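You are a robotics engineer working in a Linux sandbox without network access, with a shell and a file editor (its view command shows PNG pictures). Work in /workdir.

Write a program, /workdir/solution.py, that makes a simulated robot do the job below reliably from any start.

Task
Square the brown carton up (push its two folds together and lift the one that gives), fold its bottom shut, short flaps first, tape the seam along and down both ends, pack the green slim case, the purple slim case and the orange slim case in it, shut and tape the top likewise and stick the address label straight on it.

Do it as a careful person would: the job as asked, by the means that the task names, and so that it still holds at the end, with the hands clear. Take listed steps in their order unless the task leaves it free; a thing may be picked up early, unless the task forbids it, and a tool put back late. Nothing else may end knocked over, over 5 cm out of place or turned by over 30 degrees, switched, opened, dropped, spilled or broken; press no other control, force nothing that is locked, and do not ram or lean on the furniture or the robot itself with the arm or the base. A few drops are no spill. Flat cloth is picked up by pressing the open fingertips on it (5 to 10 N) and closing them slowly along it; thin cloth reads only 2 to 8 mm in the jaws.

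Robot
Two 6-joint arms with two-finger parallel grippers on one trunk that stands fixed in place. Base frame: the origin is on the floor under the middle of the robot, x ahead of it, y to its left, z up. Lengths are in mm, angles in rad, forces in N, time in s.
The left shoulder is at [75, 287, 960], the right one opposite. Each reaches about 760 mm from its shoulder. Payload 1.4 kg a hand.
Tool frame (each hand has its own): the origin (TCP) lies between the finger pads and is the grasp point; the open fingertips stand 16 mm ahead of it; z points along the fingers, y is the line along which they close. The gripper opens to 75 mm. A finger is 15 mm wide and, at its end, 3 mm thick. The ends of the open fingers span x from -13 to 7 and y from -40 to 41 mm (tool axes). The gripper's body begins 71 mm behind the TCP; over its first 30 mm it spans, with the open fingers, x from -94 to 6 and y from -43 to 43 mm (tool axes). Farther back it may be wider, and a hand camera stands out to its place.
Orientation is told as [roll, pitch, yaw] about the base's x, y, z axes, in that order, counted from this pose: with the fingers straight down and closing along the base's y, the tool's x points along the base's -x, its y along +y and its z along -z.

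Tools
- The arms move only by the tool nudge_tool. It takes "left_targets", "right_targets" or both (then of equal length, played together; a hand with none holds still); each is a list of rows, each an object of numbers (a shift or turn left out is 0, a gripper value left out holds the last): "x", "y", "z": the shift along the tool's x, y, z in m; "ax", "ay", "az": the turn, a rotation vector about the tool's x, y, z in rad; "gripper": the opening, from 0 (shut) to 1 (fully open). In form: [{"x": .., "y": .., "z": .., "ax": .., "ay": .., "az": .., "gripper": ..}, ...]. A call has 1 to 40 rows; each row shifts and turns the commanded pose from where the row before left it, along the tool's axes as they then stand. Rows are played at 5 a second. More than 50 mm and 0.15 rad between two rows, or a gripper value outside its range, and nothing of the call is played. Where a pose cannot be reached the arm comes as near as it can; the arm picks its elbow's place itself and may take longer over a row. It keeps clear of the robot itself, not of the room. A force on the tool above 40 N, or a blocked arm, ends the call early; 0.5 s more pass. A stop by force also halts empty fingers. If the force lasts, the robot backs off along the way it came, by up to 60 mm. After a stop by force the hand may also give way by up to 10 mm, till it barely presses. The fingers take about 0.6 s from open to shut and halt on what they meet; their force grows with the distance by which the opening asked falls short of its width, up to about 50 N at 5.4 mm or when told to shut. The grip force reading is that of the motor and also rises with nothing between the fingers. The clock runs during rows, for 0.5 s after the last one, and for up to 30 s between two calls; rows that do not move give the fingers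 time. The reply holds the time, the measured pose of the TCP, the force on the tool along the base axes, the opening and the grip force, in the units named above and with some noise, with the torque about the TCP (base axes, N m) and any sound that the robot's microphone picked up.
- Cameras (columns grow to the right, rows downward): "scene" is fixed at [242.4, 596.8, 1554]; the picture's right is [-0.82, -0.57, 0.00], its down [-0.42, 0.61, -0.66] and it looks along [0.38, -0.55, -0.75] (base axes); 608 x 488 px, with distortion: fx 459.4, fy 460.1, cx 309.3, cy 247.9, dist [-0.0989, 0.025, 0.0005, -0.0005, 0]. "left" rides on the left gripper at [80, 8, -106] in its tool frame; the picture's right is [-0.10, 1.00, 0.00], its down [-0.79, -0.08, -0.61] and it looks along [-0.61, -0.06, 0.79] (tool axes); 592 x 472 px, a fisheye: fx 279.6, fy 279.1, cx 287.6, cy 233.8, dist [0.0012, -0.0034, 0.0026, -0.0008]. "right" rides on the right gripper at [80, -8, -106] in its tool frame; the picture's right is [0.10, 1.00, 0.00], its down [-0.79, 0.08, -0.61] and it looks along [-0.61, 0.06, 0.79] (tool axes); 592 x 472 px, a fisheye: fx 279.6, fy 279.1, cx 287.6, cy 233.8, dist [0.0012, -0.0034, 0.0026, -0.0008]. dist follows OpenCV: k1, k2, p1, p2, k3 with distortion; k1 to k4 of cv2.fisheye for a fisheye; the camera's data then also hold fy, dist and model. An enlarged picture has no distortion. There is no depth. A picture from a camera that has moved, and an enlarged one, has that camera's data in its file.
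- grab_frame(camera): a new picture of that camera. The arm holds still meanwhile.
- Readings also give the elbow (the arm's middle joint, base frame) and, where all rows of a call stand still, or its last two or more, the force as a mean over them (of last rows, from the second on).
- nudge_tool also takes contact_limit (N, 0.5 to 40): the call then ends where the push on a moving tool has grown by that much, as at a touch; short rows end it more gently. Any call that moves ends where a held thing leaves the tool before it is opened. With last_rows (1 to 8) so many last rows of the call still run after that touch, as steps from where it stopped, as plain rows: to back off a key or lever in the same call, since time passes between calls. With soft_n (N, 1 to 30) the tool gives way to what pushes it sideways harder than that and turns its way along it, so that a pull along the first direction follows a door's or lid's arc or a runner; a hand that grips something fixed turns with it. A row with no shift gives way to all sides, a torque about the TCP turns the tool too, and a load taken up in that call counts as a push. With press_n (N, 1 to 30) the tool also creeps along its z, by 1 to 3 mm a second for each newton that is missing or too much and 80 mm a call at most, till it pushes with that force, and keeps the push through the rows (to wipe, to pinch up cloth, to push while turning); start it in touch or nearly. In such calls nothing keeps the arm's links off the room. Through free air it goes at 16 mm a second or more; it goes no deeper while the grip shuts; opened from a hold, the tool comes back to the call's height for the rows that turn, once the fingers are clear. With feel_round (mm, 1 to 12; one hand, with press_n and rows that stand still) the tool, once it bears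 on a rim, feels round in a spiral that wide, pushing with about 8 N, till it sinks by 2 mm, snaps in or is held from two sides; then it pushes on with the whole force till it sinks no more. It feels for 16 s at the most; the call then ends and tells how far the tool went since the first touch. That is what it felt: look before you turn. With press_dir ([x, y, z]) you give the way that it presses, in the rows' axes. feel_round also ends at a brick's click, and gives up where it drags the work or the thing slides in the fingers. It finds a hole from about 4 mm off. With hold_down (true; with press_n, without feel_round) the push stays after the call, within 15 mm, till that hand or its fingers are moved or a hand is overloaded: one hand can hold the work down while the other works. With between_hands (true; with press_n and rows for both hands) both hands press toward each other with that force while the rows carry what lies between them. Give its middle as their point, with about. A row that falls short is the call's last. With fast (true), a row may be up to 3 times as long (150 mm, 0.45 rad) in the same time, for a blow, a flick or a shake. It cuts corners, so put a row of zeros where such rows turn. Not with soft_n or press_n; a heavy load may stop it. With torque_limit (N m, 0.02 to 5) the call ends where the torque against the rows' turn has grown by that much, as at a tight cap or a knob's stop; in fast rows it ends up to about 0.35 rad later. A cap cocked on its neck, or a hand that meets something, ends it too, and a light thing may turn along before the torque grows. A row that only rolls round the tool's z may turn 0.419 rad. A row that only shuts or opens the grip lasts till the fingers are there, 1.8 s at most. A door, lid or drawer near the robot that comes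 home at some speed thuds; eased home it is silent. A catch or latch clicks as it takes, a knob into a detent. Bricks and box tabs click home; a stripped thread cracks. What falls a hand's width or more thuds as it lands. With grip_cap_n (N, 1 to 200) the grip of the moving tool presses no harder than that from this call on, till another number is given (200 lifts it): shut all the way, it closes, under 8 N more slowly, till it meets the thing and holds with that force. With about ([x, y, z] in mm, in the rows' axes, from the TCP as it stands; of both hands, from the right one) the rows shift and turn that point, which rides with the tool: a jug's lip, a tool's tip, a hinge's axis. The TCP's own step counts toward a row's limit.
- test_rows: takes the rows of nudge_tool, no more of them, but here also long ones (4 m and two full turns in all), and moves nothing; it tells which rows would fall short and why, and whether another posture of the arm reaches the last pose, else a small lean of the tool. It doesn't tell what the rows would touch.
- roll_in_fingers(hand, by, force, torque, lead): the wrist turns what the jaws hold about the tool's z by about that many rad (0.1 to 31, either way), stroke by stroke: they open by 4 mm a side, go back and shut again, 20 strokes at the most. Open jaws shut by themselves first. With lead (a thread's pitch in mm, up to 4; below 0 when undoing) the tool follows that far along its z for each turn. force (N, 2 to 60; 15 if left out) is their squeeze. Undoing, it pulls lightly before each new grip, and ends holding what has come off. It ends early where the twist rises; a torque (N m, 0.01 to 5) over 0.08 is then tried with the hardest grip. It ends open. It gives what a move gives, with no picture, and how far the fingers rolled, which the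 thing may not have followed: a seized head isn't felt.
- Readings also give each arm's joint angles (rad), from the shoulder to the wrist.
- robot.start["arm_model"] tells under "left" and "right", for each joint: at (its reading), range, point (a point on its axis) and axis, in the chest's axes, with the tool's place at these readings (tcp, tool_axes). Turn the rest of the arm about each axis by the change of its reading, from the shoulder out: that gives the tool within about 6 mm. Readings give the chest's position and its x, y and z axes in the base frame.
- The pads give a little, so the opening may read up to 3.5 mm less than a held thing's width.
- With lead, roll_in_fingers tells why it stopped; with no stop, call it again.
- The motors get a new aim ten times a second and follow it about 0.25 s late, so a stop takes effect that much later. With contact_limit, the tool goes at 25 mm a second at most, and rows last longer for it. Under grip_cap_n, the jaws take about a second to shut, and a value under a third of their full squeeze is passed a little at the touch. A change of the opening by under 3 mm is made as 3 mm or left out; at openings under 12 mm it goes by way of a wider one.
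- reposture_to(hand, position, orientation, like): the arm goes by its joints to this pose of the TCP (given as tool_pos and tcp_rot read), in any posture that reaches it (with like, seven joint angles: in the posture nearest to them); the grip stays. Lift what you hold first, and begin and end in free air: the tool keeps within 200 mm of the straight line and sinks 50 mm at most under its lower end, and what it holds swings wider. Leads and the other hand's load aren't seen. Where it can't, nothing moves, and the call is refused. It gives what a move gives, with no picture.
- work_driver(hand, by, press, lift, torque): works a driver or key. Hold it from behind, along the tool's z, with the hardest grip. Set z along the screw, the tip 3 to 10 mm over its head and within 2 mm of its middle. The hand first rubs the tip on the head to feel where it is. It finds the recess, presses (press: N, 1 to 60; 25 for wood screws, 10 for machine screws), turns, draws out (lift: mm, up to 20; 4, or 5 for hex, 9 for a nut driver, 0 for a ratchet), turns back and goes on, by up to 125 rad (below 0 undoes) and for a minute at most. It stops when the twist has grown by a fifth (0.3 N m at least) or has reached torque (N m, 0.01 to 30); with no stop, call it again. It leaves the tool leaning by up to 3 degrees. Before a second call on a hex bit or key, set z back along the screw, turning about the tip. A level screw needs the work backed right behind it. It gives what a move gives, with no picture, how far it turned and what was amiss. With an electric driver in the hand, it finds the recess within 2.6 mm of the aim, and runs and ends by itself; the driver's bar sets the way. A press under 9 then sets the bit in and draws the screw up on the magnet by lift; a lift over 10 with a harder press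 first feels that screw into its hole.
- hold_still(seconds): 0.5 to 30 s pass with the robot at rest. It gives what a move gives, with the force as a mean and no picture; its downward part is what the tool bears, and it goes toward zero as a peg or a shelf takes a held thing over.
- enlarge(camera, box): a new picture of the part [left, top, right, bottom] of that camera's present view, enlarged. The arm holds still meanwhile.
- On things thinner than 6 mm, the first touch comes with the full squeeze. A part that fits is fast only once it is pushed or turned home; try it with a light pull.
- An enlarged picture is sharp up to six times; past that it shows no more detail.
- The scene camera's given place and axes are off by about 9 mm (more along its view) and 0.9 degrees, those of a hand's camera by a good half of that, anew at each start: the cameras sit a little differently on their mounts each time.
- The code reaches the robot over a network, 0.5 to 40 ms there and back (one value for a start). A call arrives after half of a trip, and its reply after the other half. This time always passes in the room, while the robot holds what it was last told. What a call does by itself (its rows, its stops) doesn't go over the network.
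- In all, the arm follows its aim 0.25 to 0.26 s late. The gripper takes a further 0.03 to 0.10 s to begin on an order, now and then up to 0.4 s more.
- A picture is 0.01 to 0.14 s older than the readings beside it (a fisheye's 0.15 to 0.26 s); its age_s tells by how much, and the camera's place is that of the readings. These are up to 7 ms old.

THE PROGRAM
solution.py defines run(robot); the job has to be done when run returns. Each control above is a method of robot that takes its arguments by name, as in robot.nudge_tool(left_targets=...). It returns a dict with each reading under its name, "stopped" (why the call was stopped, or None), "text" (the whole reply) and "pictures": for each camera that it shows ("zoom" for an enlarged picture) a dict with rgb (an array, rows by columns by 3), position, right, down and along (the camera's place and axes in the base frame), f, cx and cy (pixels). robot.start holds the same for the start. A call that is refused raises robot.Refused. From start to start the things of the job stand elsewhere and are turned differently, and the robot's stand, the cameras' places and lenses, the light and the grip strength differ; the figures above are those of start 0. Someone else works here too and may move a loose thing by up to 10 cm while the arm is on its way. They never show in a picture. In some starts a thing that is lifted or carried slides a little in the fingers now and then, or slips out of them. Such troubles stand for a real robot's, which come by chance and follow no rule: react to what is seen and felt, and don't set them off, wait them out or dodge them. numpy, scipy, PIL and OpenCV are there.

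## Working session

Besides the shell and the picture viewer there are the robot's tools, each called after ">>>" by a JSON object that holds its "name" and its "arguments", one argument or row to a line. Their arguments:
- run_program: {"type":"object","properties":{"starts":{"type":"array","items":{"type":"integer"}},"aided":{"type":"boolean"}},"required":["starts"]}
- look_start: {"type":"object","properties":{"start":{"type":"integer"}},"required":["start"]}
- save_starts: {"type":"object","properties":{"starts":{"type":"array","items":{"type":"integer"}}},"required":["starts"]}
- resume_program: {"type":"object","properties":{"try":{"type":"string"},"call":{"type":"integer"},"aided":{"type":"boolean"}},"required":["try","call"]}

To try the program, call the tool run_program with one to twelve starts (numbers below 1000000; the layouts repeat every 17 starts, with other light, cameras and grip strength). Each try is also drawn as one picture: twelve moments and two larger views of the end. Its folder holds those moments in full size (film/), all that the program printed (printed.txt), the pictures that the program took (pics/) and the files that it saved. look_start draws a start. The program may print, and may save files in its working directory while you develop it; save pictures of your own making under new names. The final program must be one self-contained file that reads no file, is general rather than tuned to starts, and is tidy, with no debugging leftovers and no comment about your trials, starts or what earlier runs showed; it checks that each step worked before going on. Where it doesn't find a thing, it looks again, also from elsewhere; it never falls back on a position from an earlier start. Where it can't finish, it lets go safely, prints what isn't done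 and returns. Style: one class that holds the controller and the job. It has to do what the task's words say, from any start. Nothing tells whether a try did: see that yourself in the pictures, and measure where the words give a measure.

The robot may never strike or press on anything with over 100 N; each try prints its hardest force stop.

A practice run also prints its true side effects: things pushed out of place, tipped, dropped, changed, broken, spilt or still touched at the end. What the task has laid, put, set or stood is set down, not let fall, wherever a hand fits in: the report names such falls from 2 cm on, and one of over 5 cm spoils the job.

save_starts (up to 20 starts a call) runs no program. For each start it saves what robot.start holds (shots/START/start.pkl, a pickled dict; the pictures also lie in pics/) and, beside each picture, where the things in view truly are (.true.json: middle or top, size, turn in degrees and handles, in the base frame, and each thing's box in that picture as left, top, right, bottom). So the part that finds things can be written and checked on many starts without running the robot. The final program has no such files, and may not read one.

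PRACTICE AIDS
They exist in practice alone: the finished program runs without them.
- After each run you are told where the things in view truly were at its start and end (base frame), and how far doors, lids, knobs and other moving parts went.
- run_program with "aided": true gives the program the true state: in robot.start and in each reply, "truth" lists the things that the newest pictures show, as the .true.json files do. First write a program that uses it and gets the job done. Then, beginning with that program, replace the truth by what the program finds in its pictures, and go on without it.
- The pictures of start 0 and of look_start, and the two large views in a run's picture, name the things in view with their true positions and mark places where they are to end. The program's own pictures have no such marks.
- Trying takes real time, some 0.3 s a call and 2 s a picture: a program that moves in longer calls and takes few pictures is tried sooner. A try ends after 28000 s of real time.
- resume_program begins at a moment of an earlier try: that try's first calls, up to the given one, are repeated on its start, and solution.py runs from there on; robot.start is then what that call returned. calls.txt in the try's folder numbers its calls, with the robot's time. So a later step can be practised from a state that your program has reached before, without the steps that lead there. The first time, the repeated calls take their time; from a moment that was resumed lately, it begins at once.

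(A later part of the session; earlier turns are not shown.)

```bash
cd /workdir; cat src/4_motion.py src/5_find.py
```

```text
class CartonJob:
    """The controller of both arms and the job that it does."""

    def __init__(self, robot):
        self.robot = robot
        self.reading = dict(robot.start)
        self.sounds = []
        self.errors = dict(zip(CAMERAS, np.zeros(SPREAD.shape)))
        self.greys, self.places, self.twists = {}, {}, {}
        self.table = TABLE
        self.front = self.room = self.work = self.packing = self.gun_home = None
        self.roller_at, self.aside, self.lane, self.packed, self.labelled = ROLLER, 0., 0., {}, False
        self.held, self.screens = dict.fromkeys(HANDS), []
        self.sent, self.lead, self.aim, self.wanted = {}, {}, {}, {}
        self.stand_still()

    @staticmethod
    def require(condition, trouble):
        if not condition:
            raise RuntimeError(trouble)

    # ---- Moving the arms ----

    def call(self, control, **arguments):
        try:
            reply = getattr(self.robot, control)(**arguments)
        except self.robot.Refused as refusal:
            raise RuntimeError(f'{control} was refused: {refusal}') from None
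        self.reading.update({name: value for name, value in reply.items() if name != 'pictures'})
        self.sounds += [line for line in reply['text'].split('\n') if line.startswith('heard')]
        return reply

    def motors(self, hand):
        return np.delete(self.reading[hand + '_joint angles'], 2)

    def joints(self, hand):
        """The joints' true angles."""
        q = self.motors(hand)
        return q + self.errors[hand][:6] + flex(hand, q, self.sent[hand] - q)

    def point(self, hand, at=None):
        p, R = forward(hand, self.joints(hand))
        return p + R @ (self.aim[hand].at if at is None else at)

    def opening(self, hand):
        return self.reading[hand + '_grip_width']

    def stand_still(self):
        """Takes the arms' present places as their aims, as the robot does after a stop."""
        for hand in HANDS:
            self.sent[hand], self.lead[hand] = self.motors(hand), np.zeros(6)
            self.aim_here(hand)

    def aim_here(self, hand, force=ZERO):
        self.wanted[hand] = self.joints(hand)
        p, R = forward(hand, self.wanted[hand])
        self.aim[hand] = Aim(p + R @ TIP, R, TIP, force)

    def lag_for(self, hand, q, aim):
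        """The servo lag that bears the hand's load and makes the aim's force."""
        weight, centre = WEIGHTS.get(self.held[hand], (0., ZERO))
        torque = jacobian(hand, q, aim.at)[:3].T @ aim.force + weight * jacobian(hand, q, centre)[2]
        return torque / STIFFNESS

    def joint_range(self, hand):
        return LOW + self.errors[hand][:6] + .04, HIGH + self.errors[hand][:6] - .04

    def slack(self, hand, aim):
        """How far (rad) an aim keeps inside the joints' ranges, or its camera (per 200 mm) from the robot's stand."""
        q = inverse(hand, aim.p - aim.R @ aim.at, aim.R)
        low, high = self.joint_range(hand)
        x, y, z = aim.p + aim.R @ (vec(85, 0, -126) - aim.at)
        stand = min(max(x - 190, z - 880), max(np.hypot(x - 60, abs(y) - 300) - 105, z - 1030))
        return min((q - low).min(), (high - q).min(), stand / 200)

    def clearance(self, hand, aim, *names, **places):
        return self.gap(robot_parts(hand, inverse(hand, aim.p - aim.R @ aim.at, aim.R), aim.grip or 0), *names, **places)

    def gap(self, parts, *names, **places):
        """How far these convex parts keep from these things, where they lie or at the places given."""
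        points = np.vstack([(part + part[:, None]).reshape(-1, 3) / 2 for part in parts])
        places.update({name: self.places[name] for name in names})
        local = {name: (points - place[:3]) @ turn(UP, place[3]) for name, place in places.items()}
        return min(np.maximum(low - local[name], local[name] - high).max(1).min() for name in places for low, high in BOXES[name])

    def roomiest(self, hand, aims, enough=.15):
        """The first aim with enough slack, or else the one with the most."""
        return max(aims, key=lambda aim: min(self.slack(hand, aim), enough))

    def solve(self, hand, aim, near):
        """True joint angles for an aim. Where the joints run out, the tool's axes give way before its point does."""
        q = inverse(hand, aim.p - aim.R @ aim.at, aim.R)
        low, high = self.joint_range(hand)
        if (q > low).all() and (q < high).all():
            return q
        q, weights = np.clip(near, low, high), vec(1, 1, 1, .03, .03, .03)
        for _ in range(30):
            p, R = forward(hand, q)
            miss = np.r_[(aim.p - p - R @ aim.at) / 1000, rotvec(aim.R @ R.T)] * weights
            system = np.vstack([jacobian(hand, q, aim.at) * weights[:, None], .01 * np.eye(6)])
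            bounds = np.maximum(low - q, -.2), np.minimum(high - q, .2)
            step = lsq_linear(system, np.r_[miss, np.zeros(6)], bounds, 'bvls').x
            q = q + step
            if abs(step).max() < 5e-4:
                break
        return q

    def command_for(self, hand, q, aim):
        """Motor angles that bring the joints to q against friction, load and the aim's force."""
        self.lead[hand] = np.clip(self.lead[hand] + 12 * (q - self.wanted[hand]), np.minimum(FRICTION_DOWN, self.lead[hand]),
                                  np.maximum(FRICTION_UP, self.lead[hand]))
        self.wanted[hand] = q
        lag = self.lead[hand] + self.lag_for(hand, q, aim)
        return np.clip(q - self.errors[hand][:6] - flex(hand, q, lag) + lag, LOW + .003, HIGH - .003)

    def leg(self, ends, step, swing, by_joints):
        """The motor angles of each hand on its way to its next aim."""
        starts, count = {}, 1
        for hand, end in ends.items():
            old, q = self.aim[hand], self.wanted[hand]
            start = Aim(old.p + old.R @ (end.at - old.at), old.R, end.at, old.force)
            spin = rotvec(start.R.T @ end.R)
            travel = self.solve(hand, end, np.clip(inverse(hand, end.p - end.R @ end.at, end.R), LOW, HIGH)) - q if by_joints else 0
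            starts[hand] = start, spin, q, travel
            count = max(count, length(end.p - start.p) / step, length(end.force - start.force) / 4,
                        np.degrees(max(length(spin), np.abs(travel).max())) / swing)
        count = int(np.ceil(count - 1e-6))
        for share in np.arange(1, count + 1) / count:
            row = {}
            for hand, (start, spin, q, travel) in starts.items():
                end = self.aim[hand] = ends[hand]
                aim = Aim(start.p + share * (end.p - start.p), start.R @ matrix(share * spin), end.at,
                          start.force + share * (end.force - start.force))
                q = q + share * travel if by_joints else self.solve(hand, aim, self.wanted[hand])
                row[hand] = self.command_for(hand, q, aim), end.grip
            yield row

    def rows_to(self, targets):
        """Rows for nudge_tool that lead to these motor angles, each within the tool's limits."""
        count = 1
        while True:
            rows = {hand: [] for hand in targets}
            for hand, (q, grip) in targets.items():
                poses = [forward(hand, angles) for angles in np.linspace(self.sent[hand], q, count + 1)]
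                for (p0, R0), (p1, R1) in zip(poses, poses[1:]):
                    rows[hand].append(np.r_[R0.T @ (p1 - p0) / 1000, rotvec(R0.T @ R1)].round(9))
            if all(length(row[:3]) < .049 and length(row[3:]) < .148 for hand in rows for row in rows[hand]):
                break
            count += 1
        for hand, (q, grip) in targets.items():
            self.sent[hand] = q
            opening = {} if grip is None else {'gripper': float(np.clip(grip / 75, 0, 1))}
            rows[hand] = [dict(zip(('x', 'y', 'z', 'ax', 'ay', 'az'), row.tolist()), **opening) for row in rows[hand]]
        return rows

    def move(self, left=None, right=None, step=25, swing=6, rest=1, by_joints=False, again=True, **options):
        """Takes each hand through its aim or list of aims, `step` mm and `swing` degrees a row at most."""
        ways = {hand: [way] if isinstance(way, Aim) else list(way) for hand, way in zip(HANDS, (left, right)) if way}
        rows = {hand: [] for hand in ways}
        for i in range(max(map(len, ways.values()))):
            for targets in self.leg({hand: way[min(i, len(way) - 1)] for hand, way in ways.items()}, step, swing, by_joints):
                for hand, more in self.rows_to(targets).items():
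                    rows[hand] += more
        rows = {hand: rows[hand] + [{'x': 0.}] * rest for hand in rows}
        for first in range(0, len(next(iter(rows.values()))), 40):
            reply = self.call('nudge_tool', **{hand + '_targets': rows[hand][first:first + 40] for hand in rows}, **options)
            if reply['stopped']:
                self.stand_still()
                raise RuntimeError(f"the arms were stopped: {reply['stopped']}")
            if 'out of reach' in reply['text']:
                self.regain_command(*ways)
                miss = max(length(self.point(hand, way[-1].at) - way[-1].p) for hand, way in ways.items())
                self.require(miss < (70 if again else 25), 'an arm could not reach its place')
                if again:
                    self.move(**{hand: way[-1] for hand, way in ways.items()}, step=step, rest=rest, again=False, **options)
                return

    def regain_command(self, *hands):
        """Orders the arms to where they stand, so that their command is known again after rows that fell short."""
        for hand in hands:
            self.sent[hand], self.lead[hand] = self.motors(hand), np.zeros(6)
            self.call('reposture_to', hand=hand, position=list(self.reading[hand + '_tool_pos']),
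                      orientation=list(self.reading[hand + '_tcp_rot']), like=list(self.reading[hand + '_joint angles']))
            self.aim_here(hand)

    def go(self, hand, *aims, **options):
        self.move(**{hand: aims}, **options)

    def together(self, *stages, **options):
        """Moves through stages that each hold an aim for both hands."""
        self.move(**{hand: [stage[hand] for stage in stages] for hand in stages[0]}, **options)

    def grip(self, hands, opening, cap=200):
        self.move(**{hand: shifted(self.aim[hand], grip=opening) for hand in hands}, rest=5, grip_cap_n=cap)

    def settle(self, *hands, within=1.2):
        """Corrects what friction has left of the way to the aims, and learns each joint's lag either way as it does."""
        ways, opposite = {hand: np.sign(self.lead[hand]) * (abs(self.lead[hand]) > .004) for hand in hands}, {}
        for turns in range(7):
            off = [hand for hand in hands if length(self.point(hand) - self.aim[hand].p) > within + 2 * (turns > 3)]
            if not off:
                return
            for hand in off:
                miss = self.wanted[hand] - self.joints(hand)
                lag, way = self.lead[hand] + miss, np.where(abs(miss) < .002, ways[hand], np.sign(miss))
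                guess = np.clip(lag + .85 * np.sign(miss) * (FRICTION_UP - FRICTION_DOWN), .7 * FRICTION_DOWN, .7 * FRICTION_UP)
                known = opposite.setdefault(hand, np.full(6, np.nan))
                lead = np.where(way == ways[hand], lag, np.where(np.isnan(known), guess, known))
                opposite[hand], ways[hand] = np.where(way * ways[hand] < 0, lag, known), way
                self.lead[hand] = np.clip(np.where(abs(miss) < .002, self.lead[hand], lead), 2.2 * FRICTION_DOWN, 2.2 * FRICTION_UP)
            self.move(**{hand: shifted(self.aim[hand]) for hand in off})

    def has_arrived(self, hand, within=7):
        """Whether nothing has held the hand off its aim or above it."""
        miss = self.point(hand) - self.aim[hand].p
        return length(np.maximum(miss, (-np.inf, -np.inf, 0))) < within

    def straddle(self, hand, above, down, thing):
        """Lowers the open fingers round a thing; where one of them lands on it, tries a little to either side."""
        for aside in (0, 6, -6):
            for aim in above, down:
                self.go(hand, shifted(aim, aside * aim.R[:, 1], grip=aim.grip), step=12 if aim is down else 25)
                self.settle(hand, within=2.3)
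            if self.has_arrived(hand):
                return
        raise RuntimeError(f'the hand did not get down round the {thing}')

    def push(self, hand):
        """The force at the aim's point that the arm exerts beyond friction and load."""
        q, aim = self.motors(hand), self.aim[hand]
        lag = self.sent[hand] - q - self.lead[hand] - self.lag_for(hand, q, aim._replace(force=ZERO))
        J = jacobian(hand, q, aim.at)[:3]
        return np.linalg.solve(J @ (J.T / STIFFNESS[:, None]), J @ lag)

    def touch(self, aims, way, force, search=24):
        """Moves each hand on from its aim along `way` till it is held back, and presses there with `force`."""
        going = dict(aims)
        for depth in range(4, search + 1, 5):
            self.move(**{hand: shifted(aim, way * depth) for hand, aim in going.items()}, step=8)
            going = {hand: aim for hand, aim in going.items() if (self.aim[hand].p - self.point(hand)) @ way < 3.5}
            if not going:
                break
        self.require(not going, 'a hand did not meet what it reached for')
        self.move(**{hand: shifted(aim, way * ((self.point(hand) - aim.p) @ way), force=aim.force + way * force)
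                     for hand, aim in aims.items()})

    def posture(self, hand, degrees, grip=0):
        return Aim(*forward(hand, np.radians(degrees)), ZERO, grip=grip)

    def park(self, *hands, grip=0):
        self.move(**{hand: self.posture(hand, SURVEY[hand][0], grip) for hand in hands}, by_joints=True)
        self.regain_command(*hands)

    # ---- Calibration ----

    def look(self, camera):
        """A new picture with the camera's true place and axes."""
        shot = dict(self.call('grab_frame', camera=camera)['pictures'][camera], camera=camera, table=self.greys.get(camera))
        shot['arms'] = {hand: (self.joints(hand), self.opening(hand)) for hand in HANDS}
        poses = {hand: forward(hand, self.joints(hand)) for hand in HANDS}
        shot['screens'] = [part @ R.T + p for hand, (p, R) in poses.items() for part in HELD.get(self.held[hand], ())]
        place, axes = shot['position'], np.column_stack([shot['right'], shot['down'], shot['along']])
        if camera in HANDS:
            p, R = self.reading[camera + '_tool_pos'], self.reading[camera + '_tcp_rot']
            R = Rotation.from_euler('xyz', R).as_matrix() @ FINGERS_DOWN
            place, axes = R.T @ (place - p), R.T @ axes
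            shot['angles'] = self.joints(camera) - self.errors[camera][:6]
        shot['mount'] = place, Rotation.from_matrix(axes).as_matrix()
        return self.placed(shot, self.errors[camera])

    @staticmethod
    def placed(shot, error):
        p, R = forward(shot['camera'], shot['angles'] + error[:6]) if 'angles' in shot else (ZERO, np.eye(3))
        place, axes = shot['mount']
        return dict(shot, place=p + R @ (place + error[6:9]), axes=R @ matrix(error[9:12]) @ axes, stretch=error[12])

    def survey(self):
        """Pictures of the room from many postures of both arms."""
        self.park(*HANDS)
        shots = [self.look('scene')]
        for hand in HANDS:
            for degrees in SURVEY[hand][1:]:
                self.go(hand, self.posture(hand, degrees), by_joints=True, step=45, swing=8, rest=2)
                shots.append(self.look(hand))
            self.park(hand)
        return shots

    def calibrate(self):
        """Fits the joint offsets and camera mounts so that all sightings of each landmark meet."""
        shots = self.survey()
        picture, landmark, ray = sightings(shots)
        camera = np.array([CAMERAS.index(shot['camera']) for shot in shots])
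        angle = np.arccos(ray[:, 2]) + 1e-9
        free = np.flatnonzero(SPREAD)

        def errors(x):
            return np.bincount(free, x * SPREAD.flat[free], SPREAD.size).reshape(SPREAD.shape)

        def misses(x, weights):
            error = errors(x)
            views = [self.placed(shot, error[c]) for shot, c in zip(shots, camera)]
            wide = angle * (1 + error[camera[picture], 12])
            local = np.column_stack([ray[:, :2] * (np.sin(wide) / np.sin(angle))[:, None], np.cos(wide)])
            directions = (np.array([view['axes'] for view in views])[picture] @ local[:, :, None])[:, :, 0]
            return ray_misses(np.array([view['place'] for view in views])[picture], directions, landmark, weights ** 2)

        def residuals(x, weights, scale):
            return np.r_[(misses(x, weights) * weights[:, None]).ravel() / (5 * scale), x]

        x, weights = np.zeros(len(free)), np.ones(len(ray))
        for scale in np.geomspace(.04, .002, 12):
            for _ in range(3):
                miss = np.linalg.norm(misses(x, weights), axis=1)
                weights = 1 / (1 + (miss / (2 * scale)) ** 2)
            now = residuals(x, weights, scale)
            J = np.array([residuals(x + 1e-3 * nudge, weights, scale) - now for nudge in np.eye(len(x))]).T * 1e3
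            x = x - np.linalg.solve(J.T @ J, J.T @ now)
        self.require(np.median(miss) < .005, 'the cameras could not be calibrated')
        self.errors = dict(zip(CAMERAS, errors(x)))
        for hand in HANDS:
            self.aim_here(hand)
        self.greys = {camera: table_colour(self.look(camera)) for camera in CAMERAS}

    # ---- Finding things ----

    def looks(self, cameras=CAMERAS):
        return [self.look(camera) for camera in cameras]

    def search(self, see, cameras=CAMERAS, shots=None):
        """What `see` makes of these cameras' pictures. While that is None, their hands look from elsewhere."""
        found = see(shots or self.looks(cameras))
        if found is not None or 'scene' not in cameras:
            return found
        free = [hand for hand in HANDS if hand in cameras]
        before = {hand: self.aim[hand] for hand in free}
        self.retreat(*free)
        above = {hand: self.aim[hand] for hand in free}
        for degrees in LOOKOUTS[:len(free) + 1]:
            if found is None:
                self.move(**{hand: self.posture(hand, degrees, None) for hand in free}, by_joints=True, rest=2)
                found = see(self.looks(cameras))
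        self.together(above, by_joints=True)
        self.together(before)
        return found

    def spot(self, name, shots, near=None):
        """Place and heading of a thing on the table, or None if these pictures do not show it."""
        kind, shape, size, height, radius = THINGS[name]
        shots = [dict(shot, screens=shot['screens'] + self.screens) for shot in shots]
        centre, reach = (vec(500, 100, 0), 560) if near is None else (vec(*near[:2], 0), radius + 110)
        guess = sweep(shots, kind, size, centre + UP * (self.table + height), reach) - (0, 0, height, 0)
        flips = (0,) if shape is not gun_shape else (0, 180) if near is None else (180 * (cos(guess[3] - near[3]) < 0),)
        starts = [guess + (0, 0, 0, flip) for flip in flips] + [near] * (shape is gun_shape and near is not None)
        fits = [fit(shots, kind, shape, np.r_[start[:2], self.table, start[3]], (6, 6, 2 * (len(shots) > 1), 3), radius)
                for start in starts]
        fits = [(place, quality, leftover(shots, kind, shape(*place), radius)) for place, quality in fits]
        place, quality, left = max(fits, key=lambda found: found[1] - found[2])
        least, most = (.7, .12) if len(shots) == 1 else {'card': (.5, np.inf), 'white': (.35, .3)}.get(kind, (.5, .3))
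        plain = quality > least and left < most
        return place if plain and abs(place[2] - self.table) < 25 else None

    def find(self, name, cameras=CAMERAS, shots=None):
        """Where a thing lies now. It is sought where it lay before, and then all over the table.

        For what is to be gripped, the camera of a hand close by counts first, since it shares that hand's errors.
        """

        def see(pictures):
            near = self.places.get(name)
            alone = [[shot] for shot in pictures if name in ('tape gun', *CASES)]
            close = [shots for shots in alone if near is not None and length(shots[0]['place'] - near[:3]) < 310]
            trials = [(shots, near) for shots in (*close, pictures)] + [(pictures, None)] * (near is not None)
            for trial in trials + [(shots, near) for shots in alone]:
                if (found := self.spot(name, *trial)) is not None:
                    return found

        place = self.search(see, cameras, shots)
        self.require(place is not None, f'the {name} was not found')
        self.places[name] = place
        return place

    def retreat(self, *hands, height=300):
        """Lifts these hands straight up till they pass over all that stands on the table."""
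        for hand in hands:
            self.aim_here(hand)
        low = {hand: self.table + height - self.point(hand)[2] for hand in hands}
        if any(rise > 0 for rise in low.values()):
            self.move(**{hand: shifted(self.aim[hand], UP * rise) for hand, rise in low.items() if rise > 0})

    def come_to(self, find, hover):
        """Takes the hands to hover(place) and looks again, till the thing is still where they went."""
        place = find()
        for _ in range(4):
            self.move(**hover(place), by_joints=True, rest=2)
            earlier, place = place, find()
            if length(place[:2] - earlier[:2]) < 15:
                return place
        raise RuntimeError('a thing kept moving')

    def match(self, shape, guesses, steps, shots):
        """The values of the carton's shape near one of the guesses, or None if the pictures show no such shape."""
        fits = [fit(shots, 'card', shape, guess, steps, 290) for guess in guesses]
        fits = [(values, quality, leftover(shots, 'card', shape(*values), 290)) for values, quality in fits]
        values, quality, left = max(fits, key=lambda found: found[1] - 2 * found[2])
        if quality < .85 - .05 * len(self.packed) or left > .06:
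            return None
        self.screens = shape(*values)
        return values

    def follow(self, shape, guesses, steps, cameras=CAMERAS):
        values = self.search(lambda shots: self.match(shape, guesses, steps, shots), cameras)
        self.require(values is not None, 'the carton is not as it should be')
        return values
```

```bash
cd /workdir; cat src/8_tape.py dev/h.py dev/cl.py
```

```text
    # ---- Taping ----

    @staticmethod
    def on_handle(place, along, height=0., grip=None, lean=None):
        """The left hand on the lying gun's handle: its camera toward the head, or else away from it and leaned back."""
        origin, ahead, _ = axes_of(place)
        R = leaned(ahead) if lean is None else leaned(-ahead, -lean * ahead)
        return Aim(origin + along * ahead + UP * (25 + height), R, ZERO, grip=grip)

    def take_gun(self, along, lean=None):
        """Grips the lying gun's handle and tells where the gun lay."""

        def find():
            return np.r_[self.find('tape gun', ('scene', 'left'))[:2], self.table, self.places['tape gun'][3]]

        place = self.come_to(find, lambda found: {'left': self.on_handle(found, along, 110, 60, lean)})
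        self.straddle('left', *(self.on_handle(place, along, height, 60, lean) for height in (35, 0)), 'tape gun')
        self.grip(['left'], 0)
        self.require(17 < self.opening('left') < 27, 'the hand missed the handle of the tape gun')
        return place

    def slide_gun(self, goal):
        """Slides the gun on the table to another place and heading."""
        for _ in range(3):
            place = self.find('tape gun')
            if length(place[:2] - goal[:2]) < 25 and abs(place[3] - goal[3]) < 10:
                return
            goal = np.r_[goal[:2], self.table, goal[3]]
            along, lean = max(((20, 0), (0, 0), (-20, 0), (-40, 0), (-20, 15), (-30, 30)), key=lambda hold: min(
                .1, *(self.slack('left', self.on_handle(end, hold[0], 35, lean=hold[1])) for end in (place, goal))))
            place = self.take_gun(along, lean)
            self.go('left', *(self.on_handle(place + share * (goal - place), along, 2, lean=lean) for share in (.33, .67, 1)),
                    step=12, swing=4)
            self.settle('left', within=4)
            self.let_gun_go(goal)
        raise RuntimeError('the tape gun could not be slid into place')

    def let_gun_go(self, place):
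        self.places['tape gun'], self.held['left'] = place, None
        self.aim_here('left')
        self.grip(['left'], 60)
        self.go('left', shifted(self.aim['left'], 110 * UP))
        self.park('left')

    def gun_rest(self):
        """Where the gun lies between uses, turned so that the left hand can take it head first."""
        return vec(self.work[0] + 10, 335, self.table, 100)

    def turn_gun(self):
        self.slide_gun(self.gun_rest())

    def fetch_gun(self):
        place = self.take_gun(46)
        self.held['left'], self.roller_at, self.aside = 'tape gun', ROLLER, self.lane
        self.go('left', self.on_handle(place, 46, 130), step=15)

    def lay_gun_down(self):
        place = self.gun_rest()
        self.go('left', self.on_handle(place, 46, 170), by_joints=True)
        self.go('left', self.on_handle(place, 46, 25), step=15)
        self.held['left'] = None
        self.go('left', self.on_handle(place, 46, 0), step=6)
        self.let_gun_go(place)

    def check_gun(self):
        """Sees by its hub how the gun sits in the fingers, and so where its roller is."""
        shot = dict(self.look('left'), screens=[], arms={})
        p, R = forward('left', self.joints('left'))
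        slid, quality = fit([shot], 'red', lambda *slid: [(HUB + slid) @ R.T + p], ZERO, (4, 2, 4), 70)
        self.require(quality > .8 and (abs(slid) < (25, 10, 15)).all(), 'the tape gun slipped in the fingers')
        aim, self.roller_at = self.aim['left'], ROLLER + slid * (1, 0, .7)
        self.aim['left'] = shifted(aim, aim.R @ (self.roller_at - aim.at), at=self.roller_at)

    def roller(self, along, high, lean=0., aside=0.):
        """The gun's roller at this place over the seam, its handle leaning ahead by `lean`, which draws it to the left."""
        middle, u, v = self.box()
        x = -UP * cos(lean) - u * sin(lean)
        return Aim(middle + along * u + (self.aside + aside - 3 - lean / 16) * v + UP * (52.5 + high),
                   np.column_stack([x, cross(-v, x), -v]), self.roller_at)

    def gun_aside(self):
        """The way to a pause beside the carton. It ends upward, or the gun's sag would read as a blocked arm."""
        return [self.roller(-100, high, aside=110) for high in (55, 75)]

    def roll(self, aim, normal, force):
        """Rolls on to the aim, pressing on the face with this outward normal, and tells whether tape unrolled."""
        here, drag, heard = self.point('left'), self.push('left'), len(self.sounds)
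        self.require(abs((here - aim.p) @ normal) < 32, 'the roller lost the carton')
        v = self.box()[2]
        way = cross(v, normal)
        drag = way * np.clip(.9 * drag @ way, -4, 4) + v * np.clip(.9 * drag @ v, -3, 1.5)
        self.aim['left'] = shifted(self.aim['left'], normal * ((here - self.aim['left'].p) @ normal))
        self.move(shifted(aim, normal * ((here - aim.p) @ normal), force=drag - force * normal),
                  self.braced(.8 * force * normal), step=8, swing=3.5)
        return self.unrolled(heard)

    def unrolled(self, since):
        return any('rip' in sound for sound in self.sounds[since:])

    def lay(self, normal, force, *stations):
        """Rolls through the stations; where the tape stays silent, goes back and tries a little to either side."""
        last = 0
        for self.aside in self.aside + vec(0, -9, 9):
            since = self.roller(*stations[last]).p
            for i in range(last, len(stations)):
                if self.roll(self.roller(*stations[i]), normal, force):
                    last, since = i, self.point('left')
                elif length(cross(self.point('left') - since, normal)) > 24:
                    break
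            else:
                return
            for station in stations[i], stations[max(last - 1, 0)]:
                self.roll(self.roller(*station), normal, 2)
            last = max(last - 1, 0)
        raise RuntimeError('the tape did not take')

    def braced(self, against=ZERO):
        return shifted(self.aim['right'], force=self.aim['right'].force * UP + against * (1, 1, 0))

    def on_carton(self, hand):
        """The hand's point along the seam, across it and over the top."""
        middle, u, v = self.box()
        return (self.point(hand) - middle - 52.5 * UP) @ np.column_stack([u, v, UP])

    def tape_near_end(self):
        """Rolls up the near end and onto the top. That is one move, since at rest there the sag reads as a blocked arm."""
        u = self.box()[1]
        self.go('left', *self.gun_aside(), by_joints=True)
        self.check_gun()
        for self.aside, entry in zip(self.aside + vec(0, -9, 9), (70, 0, 0)):
            stations = ((-155, -20, 0), (-148, -62, 0), (-146, -62, 0), (-133, -62, 1),
                        *((-121, high, 7) for high in (-62, -62, *range(-62, -11, 5), -11)), (-121, -11, 1), (-125, 40, 0), (-90, 40, 0))
            way = [self.roller(-155, 40, aside=entry),
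                   *(shifted(self.roller(along, high), force=push * u) for along, high, push in stations),
                   self.roller(-90, 20), shifted(self.roller(-90, 14), force=-2 * UP)]
            heard = len(self.sounds)
            self.move(way, [self.braced(-.8 * aim.force) for aim in way], step=30)
            if self.unrolled(heard):
                return
        raise RuntimeError('the tape did not take')

    def tape_seam(self):
        """Rolls along the seam; the right hand makes way once the tape holds the flaps."""
        _, u, v = self.box()
        self.check_gun()
        self.roll(self.roller(-90, 12), UP, 4)
        self.lay(UP, 8, (-90, 12), (-74, 12), (-58, 12), (-56, 12))
        self.lift_off('right', by=40 * UP - 130 * v + 15 * u)
        self.lay(UP, 9, *((along, 12) for along in range(-50, 31, 20)), (50, 12, 10), (65, 12, 26), (78, 12, 42), (88, 12, 52))
        self.lane = .7 * self.aside
        self.hook()

    def hook(self):
        """Sets both fingers of the right hand over the near edge, as a stop for the carton."""

        def over_edge(height, grip):
            middle, u, _ = self.box()
            return self.roomiest('right', [Aim(middle - 113.5 * u + (52.5 + height) * UP, leaned(-u, -pitch * u),
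                                               HEEL + 24 * SKID, grip=grip) for pitch in range(0, 30, 5)], .1)

        self.go('right', shifted(over_edge(60, 0), -70 * self.box()[2]), over_edge(60, 0), rest=2)
        self.places['carton'] = (self.places['carton'] + self.find_carton(SHUT, cameras=('right',))) / 2
        self.go('right', over_edge(40, 64), over_edge(15, 64), step=12)
        self.touch({'right': over_edge(10, 64)}, -UP, 6, 34)

    def tape_far_end(self):
        """Rolls over the far edge and down that end, where leaning the gun back cuts the tape."""
        u = self.box()[1]
        self.check_gun()
        for along in range(96, 140, 5):
            if self.on_carton('left')[2] > 0:
                self.roll(self.roller(along, 12, 52), UP, 9)
        self.aside -= 8
        self.go('left', self.roller(142, -36, 52), step=6)
        self.settle('left', within=3)
        self.touch({'left': self.roller(132, -36, 52)}, -u, 3, 34)
        for self.aside in self.aside + vec(0, -10, 10):
            if any(self.roll(self.roller(125, high, 52), u, 8) for high in range(-36, -3, 4) if self.on_carton('left')[2] < -15):
                break
            self.roll(self.roller(125, -36, 52), u, 2)
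        self.lay(u, 8, *((125, high, 52) for high in (-30, -40, -50, -62)))
        for lean in (45, 38, 30):
            self.roll(self.roller(125, -62, lean), u, 5)

    def leave_far_end(self):
        v = self.box()[2]
        self.move([self.roller(160, -55, 40), self.roller(175, 30, 5)], self.braced())
        self.lift_off('right', by=80 * UP - 60 * v)
        self.park('right')
        self.go('left', self.roller(0, 70), *self.gun_aside())

    def see_tape(self, top, shots=()):
        """Looks down on the carton, and tells how plainly tape shows on each bit of the two ends and of the seam."""
        _, u, v = self.box()
        for aside in (90, 110):
            self.go('right', Aim(top - aside * v - 20 * u + (aside - 20) * UP, leaned(v - .6 * u)), by_joints=True, rest=2)
            shots = [*shots, *self.looks(('right', 'scene'))]
            self.park('right')
            faces = tape_shown(shots, top, u, v)
            if len(faces[1]) > 6:
                return faces
        raise RuntimeError('the top of the carton does not show')

    def check_tape(self):
        """Looks at the seam and at both ends, and tells whether all of them are taped."""
        self.find_carton(SHUT)
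        middle, u, v = self.box()
        top, shots = middle + 52.5 * UP, []
        for hand in HANDS:
            out = SIDE[hand] * (u + .5 * v)
            aim = Aim(top + SIDE[hand] * (130 * u + 100 * v) + 20 * UP, leaned(out, 10 * SIDE[hand] * v))
            self.go(hand, shifted(aim, 60 * UP), by_joints=True)
            self.go(hand, aim, rest=2)
            shots.append(self.look(hand))
            self.retreat(hand)
            self.park(hand)
        return all(len(face) > 1 and face.min() > .15 for face in self.see_tape(top, shots))

    def seal(self):
        """Folds the upper flaps shut and tapes them, from whatever state they are in."""
        self.turn_gun()
        left, right = self.find_carton(OPEN, (60, 60, 0, 0), (88, 88, 47, 47), SHUT)[7:]
        if min(left, right) > 75 and self.check_tape():
            return
        if max(left, right) < 25:
            self.bring(self.work)
            self.fold_short_flaps()
        self.bring(self.work)
        self.fold_last_flap()
        self.hold_seam()
        self.fetch_gun()
        self.tape_near_end()
        self.tape_seam()
        self.tape_far_end()
        self.leave_far_end()
        self.lay_gun_down()
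        self.require(self.check_tape(), 'the tape has a gap')
"""dev harness: logging, pictures, truth, checkpoints"""
import sys,os,pickle,copy,inspect,time,traceback
sys.path[:0]=['/workdir','/workdir/dev']
_src=''.join(open(f).read() for f in sorted(__import__('glob').glob('/workdir/src/[0-9]*.py')))
open('core_used.py','w').write(_src); sys.path.insert(0,os.getcwd()); sys.dont_write_bytecode=True
from core_used import *
np.set_printoptions(precision=1,suppress=True,linewidth=200)
def I(v): return str(np.round(np.asarray(v,float)).astype(int).tolist()).replace(' ','')
SKIP=('robot','lf','tf')
class Dev(CartonJob):
    def __init__(s,robot,resume=None):
        s.n=0; s.lf=open('log.txt','w'); s.tf=open('trace.txt','w'); s.truth={}; s.fresh={}
        CartonJob.__init__(s,robot); s.note(robot.start)
        if resume:
            t,c=resume; d=pickle.load(open(f'/workdir/runs/{t}/ck{c}.pk','rb')); s.__dict__.update(d); s.reading.update({k:v for k,v in robot.start.items() if k!='pictures'})
            for f in d.get('extra',{}): pass
    def note(s,r):
        if r.get('truth') is not None:
            s.fresh={t['name']:t for t in r['truth']}; s.truth.update(s.fresh)
    def log(s,*a): print(*a,file=s.lf,flush=True); print('==',*a,file=s.tf,flush=True)
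    def ck(s,tag=''):
        pickle.dump({k:v for k,v in s.__dict__.items() if k not in SKIP},open(f'ck{s.n}.pk','wb')); s.log('CK',s.n,tag,'t%.0f'%s.reading['clock'])
    def call(s,control,**k):
        r=CartonJob.call(s,control,**k); s.n+=1; s.note(r)
        if control=='nudge_tool' and s.held['left']:
            o=[]
            for h in HANDS:
                (p,R),(p2,R2)=forward(h,s.sent[h]),forward(h,s.motors(h)); o+=[I(p-p2),'%.0f %.2f'%(length(p-p2),length(rotvec(R@R2.T))),'F',s.reading[h+'_force'],'%.1f'%length(vec(*s.reading[h+'_force']))]
            print('      lag',s.n,len(k.get('left_targets',[])),*o,'STOP' if r['stopped'] else '',file=s.tf)
        for l in r['text'].split('\n'):
            if not l.startswith(('clock','stops so','left_','right_','chest','left joints','right joints')) and l.strip() and control!='grab_frame': (s.log if not l.startswith('heard') else lambda *a:print(*a,file=s.tf))('  #%d>>'%s.n,l[:170])
        return r
    def where(s):
        return '<'.join(f'{f.function}:{f.lineno}' for f in inspect.stack(0)[2:6] if f.function not in('go','together','move','grip','run','<module>','look','where'))[:60]
    def move(s,left=None,right=None,**k):
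        try: CartonJob.move(s,left,right,**k)
        finally:
            for h,w in zip(HANDS,(left,right)):
                if w:
                    a=s.aim[h]; R=forward(h,s.joints(h))[1]
                    print(f"#{s.n} t{s.reading['clock']:.0f} {s.where()} {h[0]} p{I(s.point(h))} e{I(s.point(h)-a.p)} r{I(np.degrees(rotvec(R@a.R.T)))} F{I(s.push(h))} g{s.opening(h):.0f} m{s.slack(h,a):.2f}",file=s.tf,flush=True)
    def look(s,camera,name=None):
        shot=CartonJob.look(s,camera); nm=f'p{s.n:03d}_{name or camera}'
        if not getattr(s,'nopics',0):
            cv2.imwrite(nm+'.png',shot['rgb'][:,:,::-1]); pickle.dump(dict(shot,truth=s.fresh,where=s.where()),open(nm+'.pkl','wb'))
        return shot
    def T(s,name=''): return s.truth[('brown carton '+name).strip()]
    def flaps(s,end='bottom'): return ' '.join('%s%.0f'%(n[0],s.truth.get(f'brown carton {n} {end} flap',{'now':-99})['now']) for n in('left','right','front','back'))+' sq%.0f'%s.T('left wall')['now']
    def spot(s,name,shots,near=None):
        p=CartonJob.spot(s,name,shots,near); tn={'flat carton':'brown carton','tape gun':'red tape gun'}.get(name,name.replace(' case',' slim case')); t=s.truth.get(tn); o=''
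        if t and p is not None:
            c=vec(*t['centre']); yaw=t['yaw']
            if name=='flat carton': c=c+turn(UP,yaw)@vec(85,0,0)
            if name=='tape gun': c=c+turn(UP,yaw)@vec(-91,-16,0)
            if name in('flat carton','address label'): yaw+=90
            o='d'+I([*(p[:2]-c[:2]),(p[3]-yaw+90)%180-90])
        print('spot',name,None if p is None else I(p),o,'q%.2f'%QL[-1],file=s.tf if p is not None else s.lf,flush=True); return p
    def match(s,shape,g,*a,**k):
        p=CartonJob.match(s,shape,g,*a,**k); print('follow#%d'%s.n,shape.__name__,None if p is None else I(p),'q',np.round(QL[-len(g):],2).tolist(),'l',np.round(LL[-len(g):],2).tolist(),s.tru(),file=s.tf if p is not None or 'lies_open' in s.where() else s.lf,flush=True); return p
    def tru(s):
        try:
            f,k,l,r=(vec(*s.T(n)['centre']) for n in('','back wall','left wall','right wall')); c=(f+k+l+r)/4; v=f-k; v*=np.sign(v[1])
            return 'TRUE '+I([*c,heading(v)-90])+' B '+s.flaps()+' T '+s.flaps('top')[:-5]
        except KeyError: return 'TRUE ?'
import core_used as _C
QL=[0];LL=[0]; _fit,_lo=_C.fit,_C.leftover
def _f(*a,**k):
    r=_fit(*a,**k); QL.append(float(r[1])); return r
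def _l(*a,**k):
    r=_lo(*a,**k); LL.append(float(r)); return r
_C.fit,_C.leftover=_f,_l
def steps(s,*names):
    for n in names:
        getattr(s,n)(); s.ck(n+' '+s.tru())
def go(robot,fn,resume=None,cls=Dev):
    s=cls(robot,resume)
    try: fn(s)
    except Exception as e: s.log('EXC',repr(e),[f'{f.name}:{f.lineno}' for f in traceback.extract_tb(e.__traceback__)[1:]]); print('EXC',repr(e)[:150])
def auto(robot,plan,redo=0,cls=Dev):
    """plan: list of step names or callables; a resumed run goes on after the step of its checkpoint"""
    import glob
    res=None
    if robot.start['clock']>1:
        c=[]
        for f in sorted(glob.glob('/workdir/runs/*/ck*.pk'))[::-1][:400]:
            try: d=pickle.load(open(f,'rb')); r=d['reading']
            except Exception: continue
            c.append((abs(r['clock']-robot.start['clock'])/10+sum(length(vec(*r[h+'_tool_pos'])-robot.start[h+'_tool_pos']) for h in HANDS),len(c),f,d['n']))
        e,_,f,n=min(c); res=f.split('/')[-2],n
    def main(s):
        if res: s.log('resumed',res,'%.2f'%e)
        k=plan.count(0)
        for i,st in list(enumerate(plan))[k:]:
            s.nopics=st=='calibrate'
            if isinstance(st,str): n,*a=st.split(':'); getattr(s,n)(*a)
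            else: st(s)
            s.stage=i+1; s.ck((st if isinstance(st,str) else st.__name__)+' '+s.tru())
    go(robot,main,res,cls)
def _fo(s,hand,flap,a,b,_f=CartonJob.fold_on):
    try: _f(s,hand,flap,a,b)
    finally:
        if s.truth: s.note(s.call('grab_frame',camera='scene')); print('   ',flap,b,'tw',s.twists[flap],s.tru(),file=s.tf)
Dev.fold_on=_fo
def _ro(s,aim,n,f,_f=CartonJob.roll):
    k=len(s.sounds); r=_f(s,aim,n,f); c,u,v=s.box(); B=np.c_[u,v,UP]
    snd=[x[7:] for x in s.sounds[k:]]
    print('    roll',I((s.point('left')-c-52.5*UP)@B),I(s.push('left')@B),I((s.point('right')-c-52.5*UP)@B),snd,troller(s) if s.truth and DEEP[0] and (DEEP[0]>1 or n[2]<.5 or s.on_carton('left')[0]>80) else '',file=s.tf); return r
DEEP=[0]
def troller(s):
    s.note(s.call('grab_frame',camera='scene')); t=s.fresh.get('red tape gun')
    if not t or 'centre' not in t: return '?'
    try:
        z=forward('left',s.joints('left'))[1][:,2]; a=unit(vec(*t['centre'])-t['handles'][0]); b=unit(cross(z,a)); x=a*cos(9.7)+b*sin(9.7); y=cross(z,x); p=vec(*t['centre'])+141.5*x+50.5*y
        f,k,l,r=(vec(*s.T(n)['centre']) for n in('','back wall','left wall','right wall')); c=(f+k+l+r)/4; v=unit(f-k); v*=np.sign(v[1]); u=unit(l-r); u*=np.sign(u[0]); w=cross(u,v)
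        return 'T'+I((p-c-52.5*w)@np.c_[u,v,w])+' tilt%.0f'%np.degrees(u[2])
    except Exception as e: return repr(e)
Dev.roll=_ro
def inhand(s):
    if not s.truth: return
    s.looks(('scene','left')); t=s.fresh.get('red tape gun')
    if t:
        p,R=forward('left',s.joints('left')); s.log('gun centre',I((vec(*t['centre'])-p)@R),'(45,-16,0) handle',[I((vec(*h)-p)@R) for h in t.get('handles',[])],'(-46,0,0) w',s.opening('left'))
def unfold(s,shot,name):
    m,u,v=s.box(); top=m+52.5*UP; o=[]
    for c,a,hl in((top-113.5*u-50*UP,UP,50),(top,u,114),(top+113.5*u-50*UP,-UP,50)):
        g=plane(c,a,v,hl,88,1); o.append(np.dstack([sample(shot,shot['rgb'][:,:,k].astype(np.float32),g) for k in(2,1,0)]))
    cv2.imwrite(name+'.png',np.hstack(o).astype(np.uint8))
def chk(s):
    s.find_carton((90,90,90,90)); m,u,v=s.box(); top=m+52.5*UP
    unfold(s,s.look('scene'),'u0')
    a=Aim(top+135*u+100*v+20*UP,leaned(u+.5*v,10*v)); s.go('left',shifted(a,60*UP),by_joints=True); s.go('left',a,rest=2); unfold(s,s.look('left'),'u1'); s.retreat('left'); s.park('left')
    a=Aim(top-125*u-100*v+20*UP,leaned(-u-.5*v,-10*v)); s.go('right',shifted(a,60*UP),by_joints=True); s.go('right',a,rest=2); unfold(s,s.look('right'),'u2'); s.retreat('right'); s.park('right')

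def _cg(s,_f=CartonJob.check_gun):
    try: _f(s)
    finally: print('    gun',np.round(s.roller_at-ROLLER,1),'q%.2f'%QL[-1],file=s.tf)
Dev.check_gun=_cg

def _w(name,ck=True):
    f=getattr(Dev,name)
    def g(s,*a,**k):
        s.nopics=name=='calibrate'
        try: r=f(s,*a,**k)
        except RuntimeError as e:
            if not getattr(e,'seen',0): e.seen=1; s.log('ERR #%d'%s.n,e,[f'{x.name}:{x.lineno}' for x in traceback.extract_tb(e.__traceback__)[1:] if x.name not in('g','require')],s.tru())
            raise
        if ck: s.ck(name+('' if r is None else '='+str(r))+' '+s.tru())
        else: print('--',name,r,file=s.tf)
        return r
    setattr(Dev,name,g)
for _n in 'calibrate set_up seal set_upright pack label let_go'.split(): _w(_n)
for _n in 'take_stock drag_flat square stand_up carry shove draw_case slide_gun fold_short_flaps hold_seam tape_near_end tape_seam tape_far_end lay_gun_down check_tape turn_over look_inside take_case put_case take_label lay_label label_is_on tape_is_up'.split(): _w(_n,False)
def full(robot,first=0,pre=None,last=99):
    """the whole job, or from step `first` of a resumed run"""
    def job(s):
        if pre: pre(s)
        st=s.steps(); s.steps=lambda:dict(list(st.items())[first:last]); 
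        try: s.run()
        finally: del s.steps
    auto(robot,[job] if not first else [0,job])
SKIP=SKIP+('steps',)
def _lf(s,_f=CartonJob.label_in_fingers):
    r=_f(s); print('    label in fingers',np.round(r,1),'q%.2f'%QL[-1],file=s.tf); return r
Dev.label_in_fingers=_lf
def _cf(s,name,_f=CartonJob.case_in_fingers):
    r=_f(s,name); t=s.fresh.get(name.replace(' case',' slim case')); p,R=forward('right',s.joints('right'))
    s.log('    case in fingers',name,np.round(r,1),np.round(QL[-3:],2).tolist(),t and I((vec(*t['centre'])-p)@R-TIP+(22,0,3))); return r
Dev.case_in_fingers=_cf
"""load pictures of a clean run (no calibration): shots in the reading's frame"""
import sys,json,glob; sys.path.insert(0,'/workdir')
from core import *
def load(run,n,grey=None):
    f=glob.glob(f'/workdir/runs/{run}/pics/{n:03d}_*.png')[0]; j=json.load(open(f[:-3]+'json'))
    s=dict(j,rgb=cv2.imread(f)[:,:,::-1].copy(),camera=f[:-4].split('_')[-1],arms={},screens=[],stretch=0,place=vec(*j['position']),axes=np.column_stack([j['right'],j['down'],j['along']]))
    s.setdefault('model','distortion'); s['table']=grey
    return s
def tool(s):
    """tool pose from the nominal mount"""
    sg=1 if s['camera']=='left' else -1
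    M=Rotation.from_matrix(np.column_stack([(-.1*sg,1,0),(-.79,-.08*sg,-.61),(-.61,-.06*sg,.79)])).as_matrix()
    R=s['axes']@M.T; return s['place']-R@vec(80,8*sg,-106),R
```

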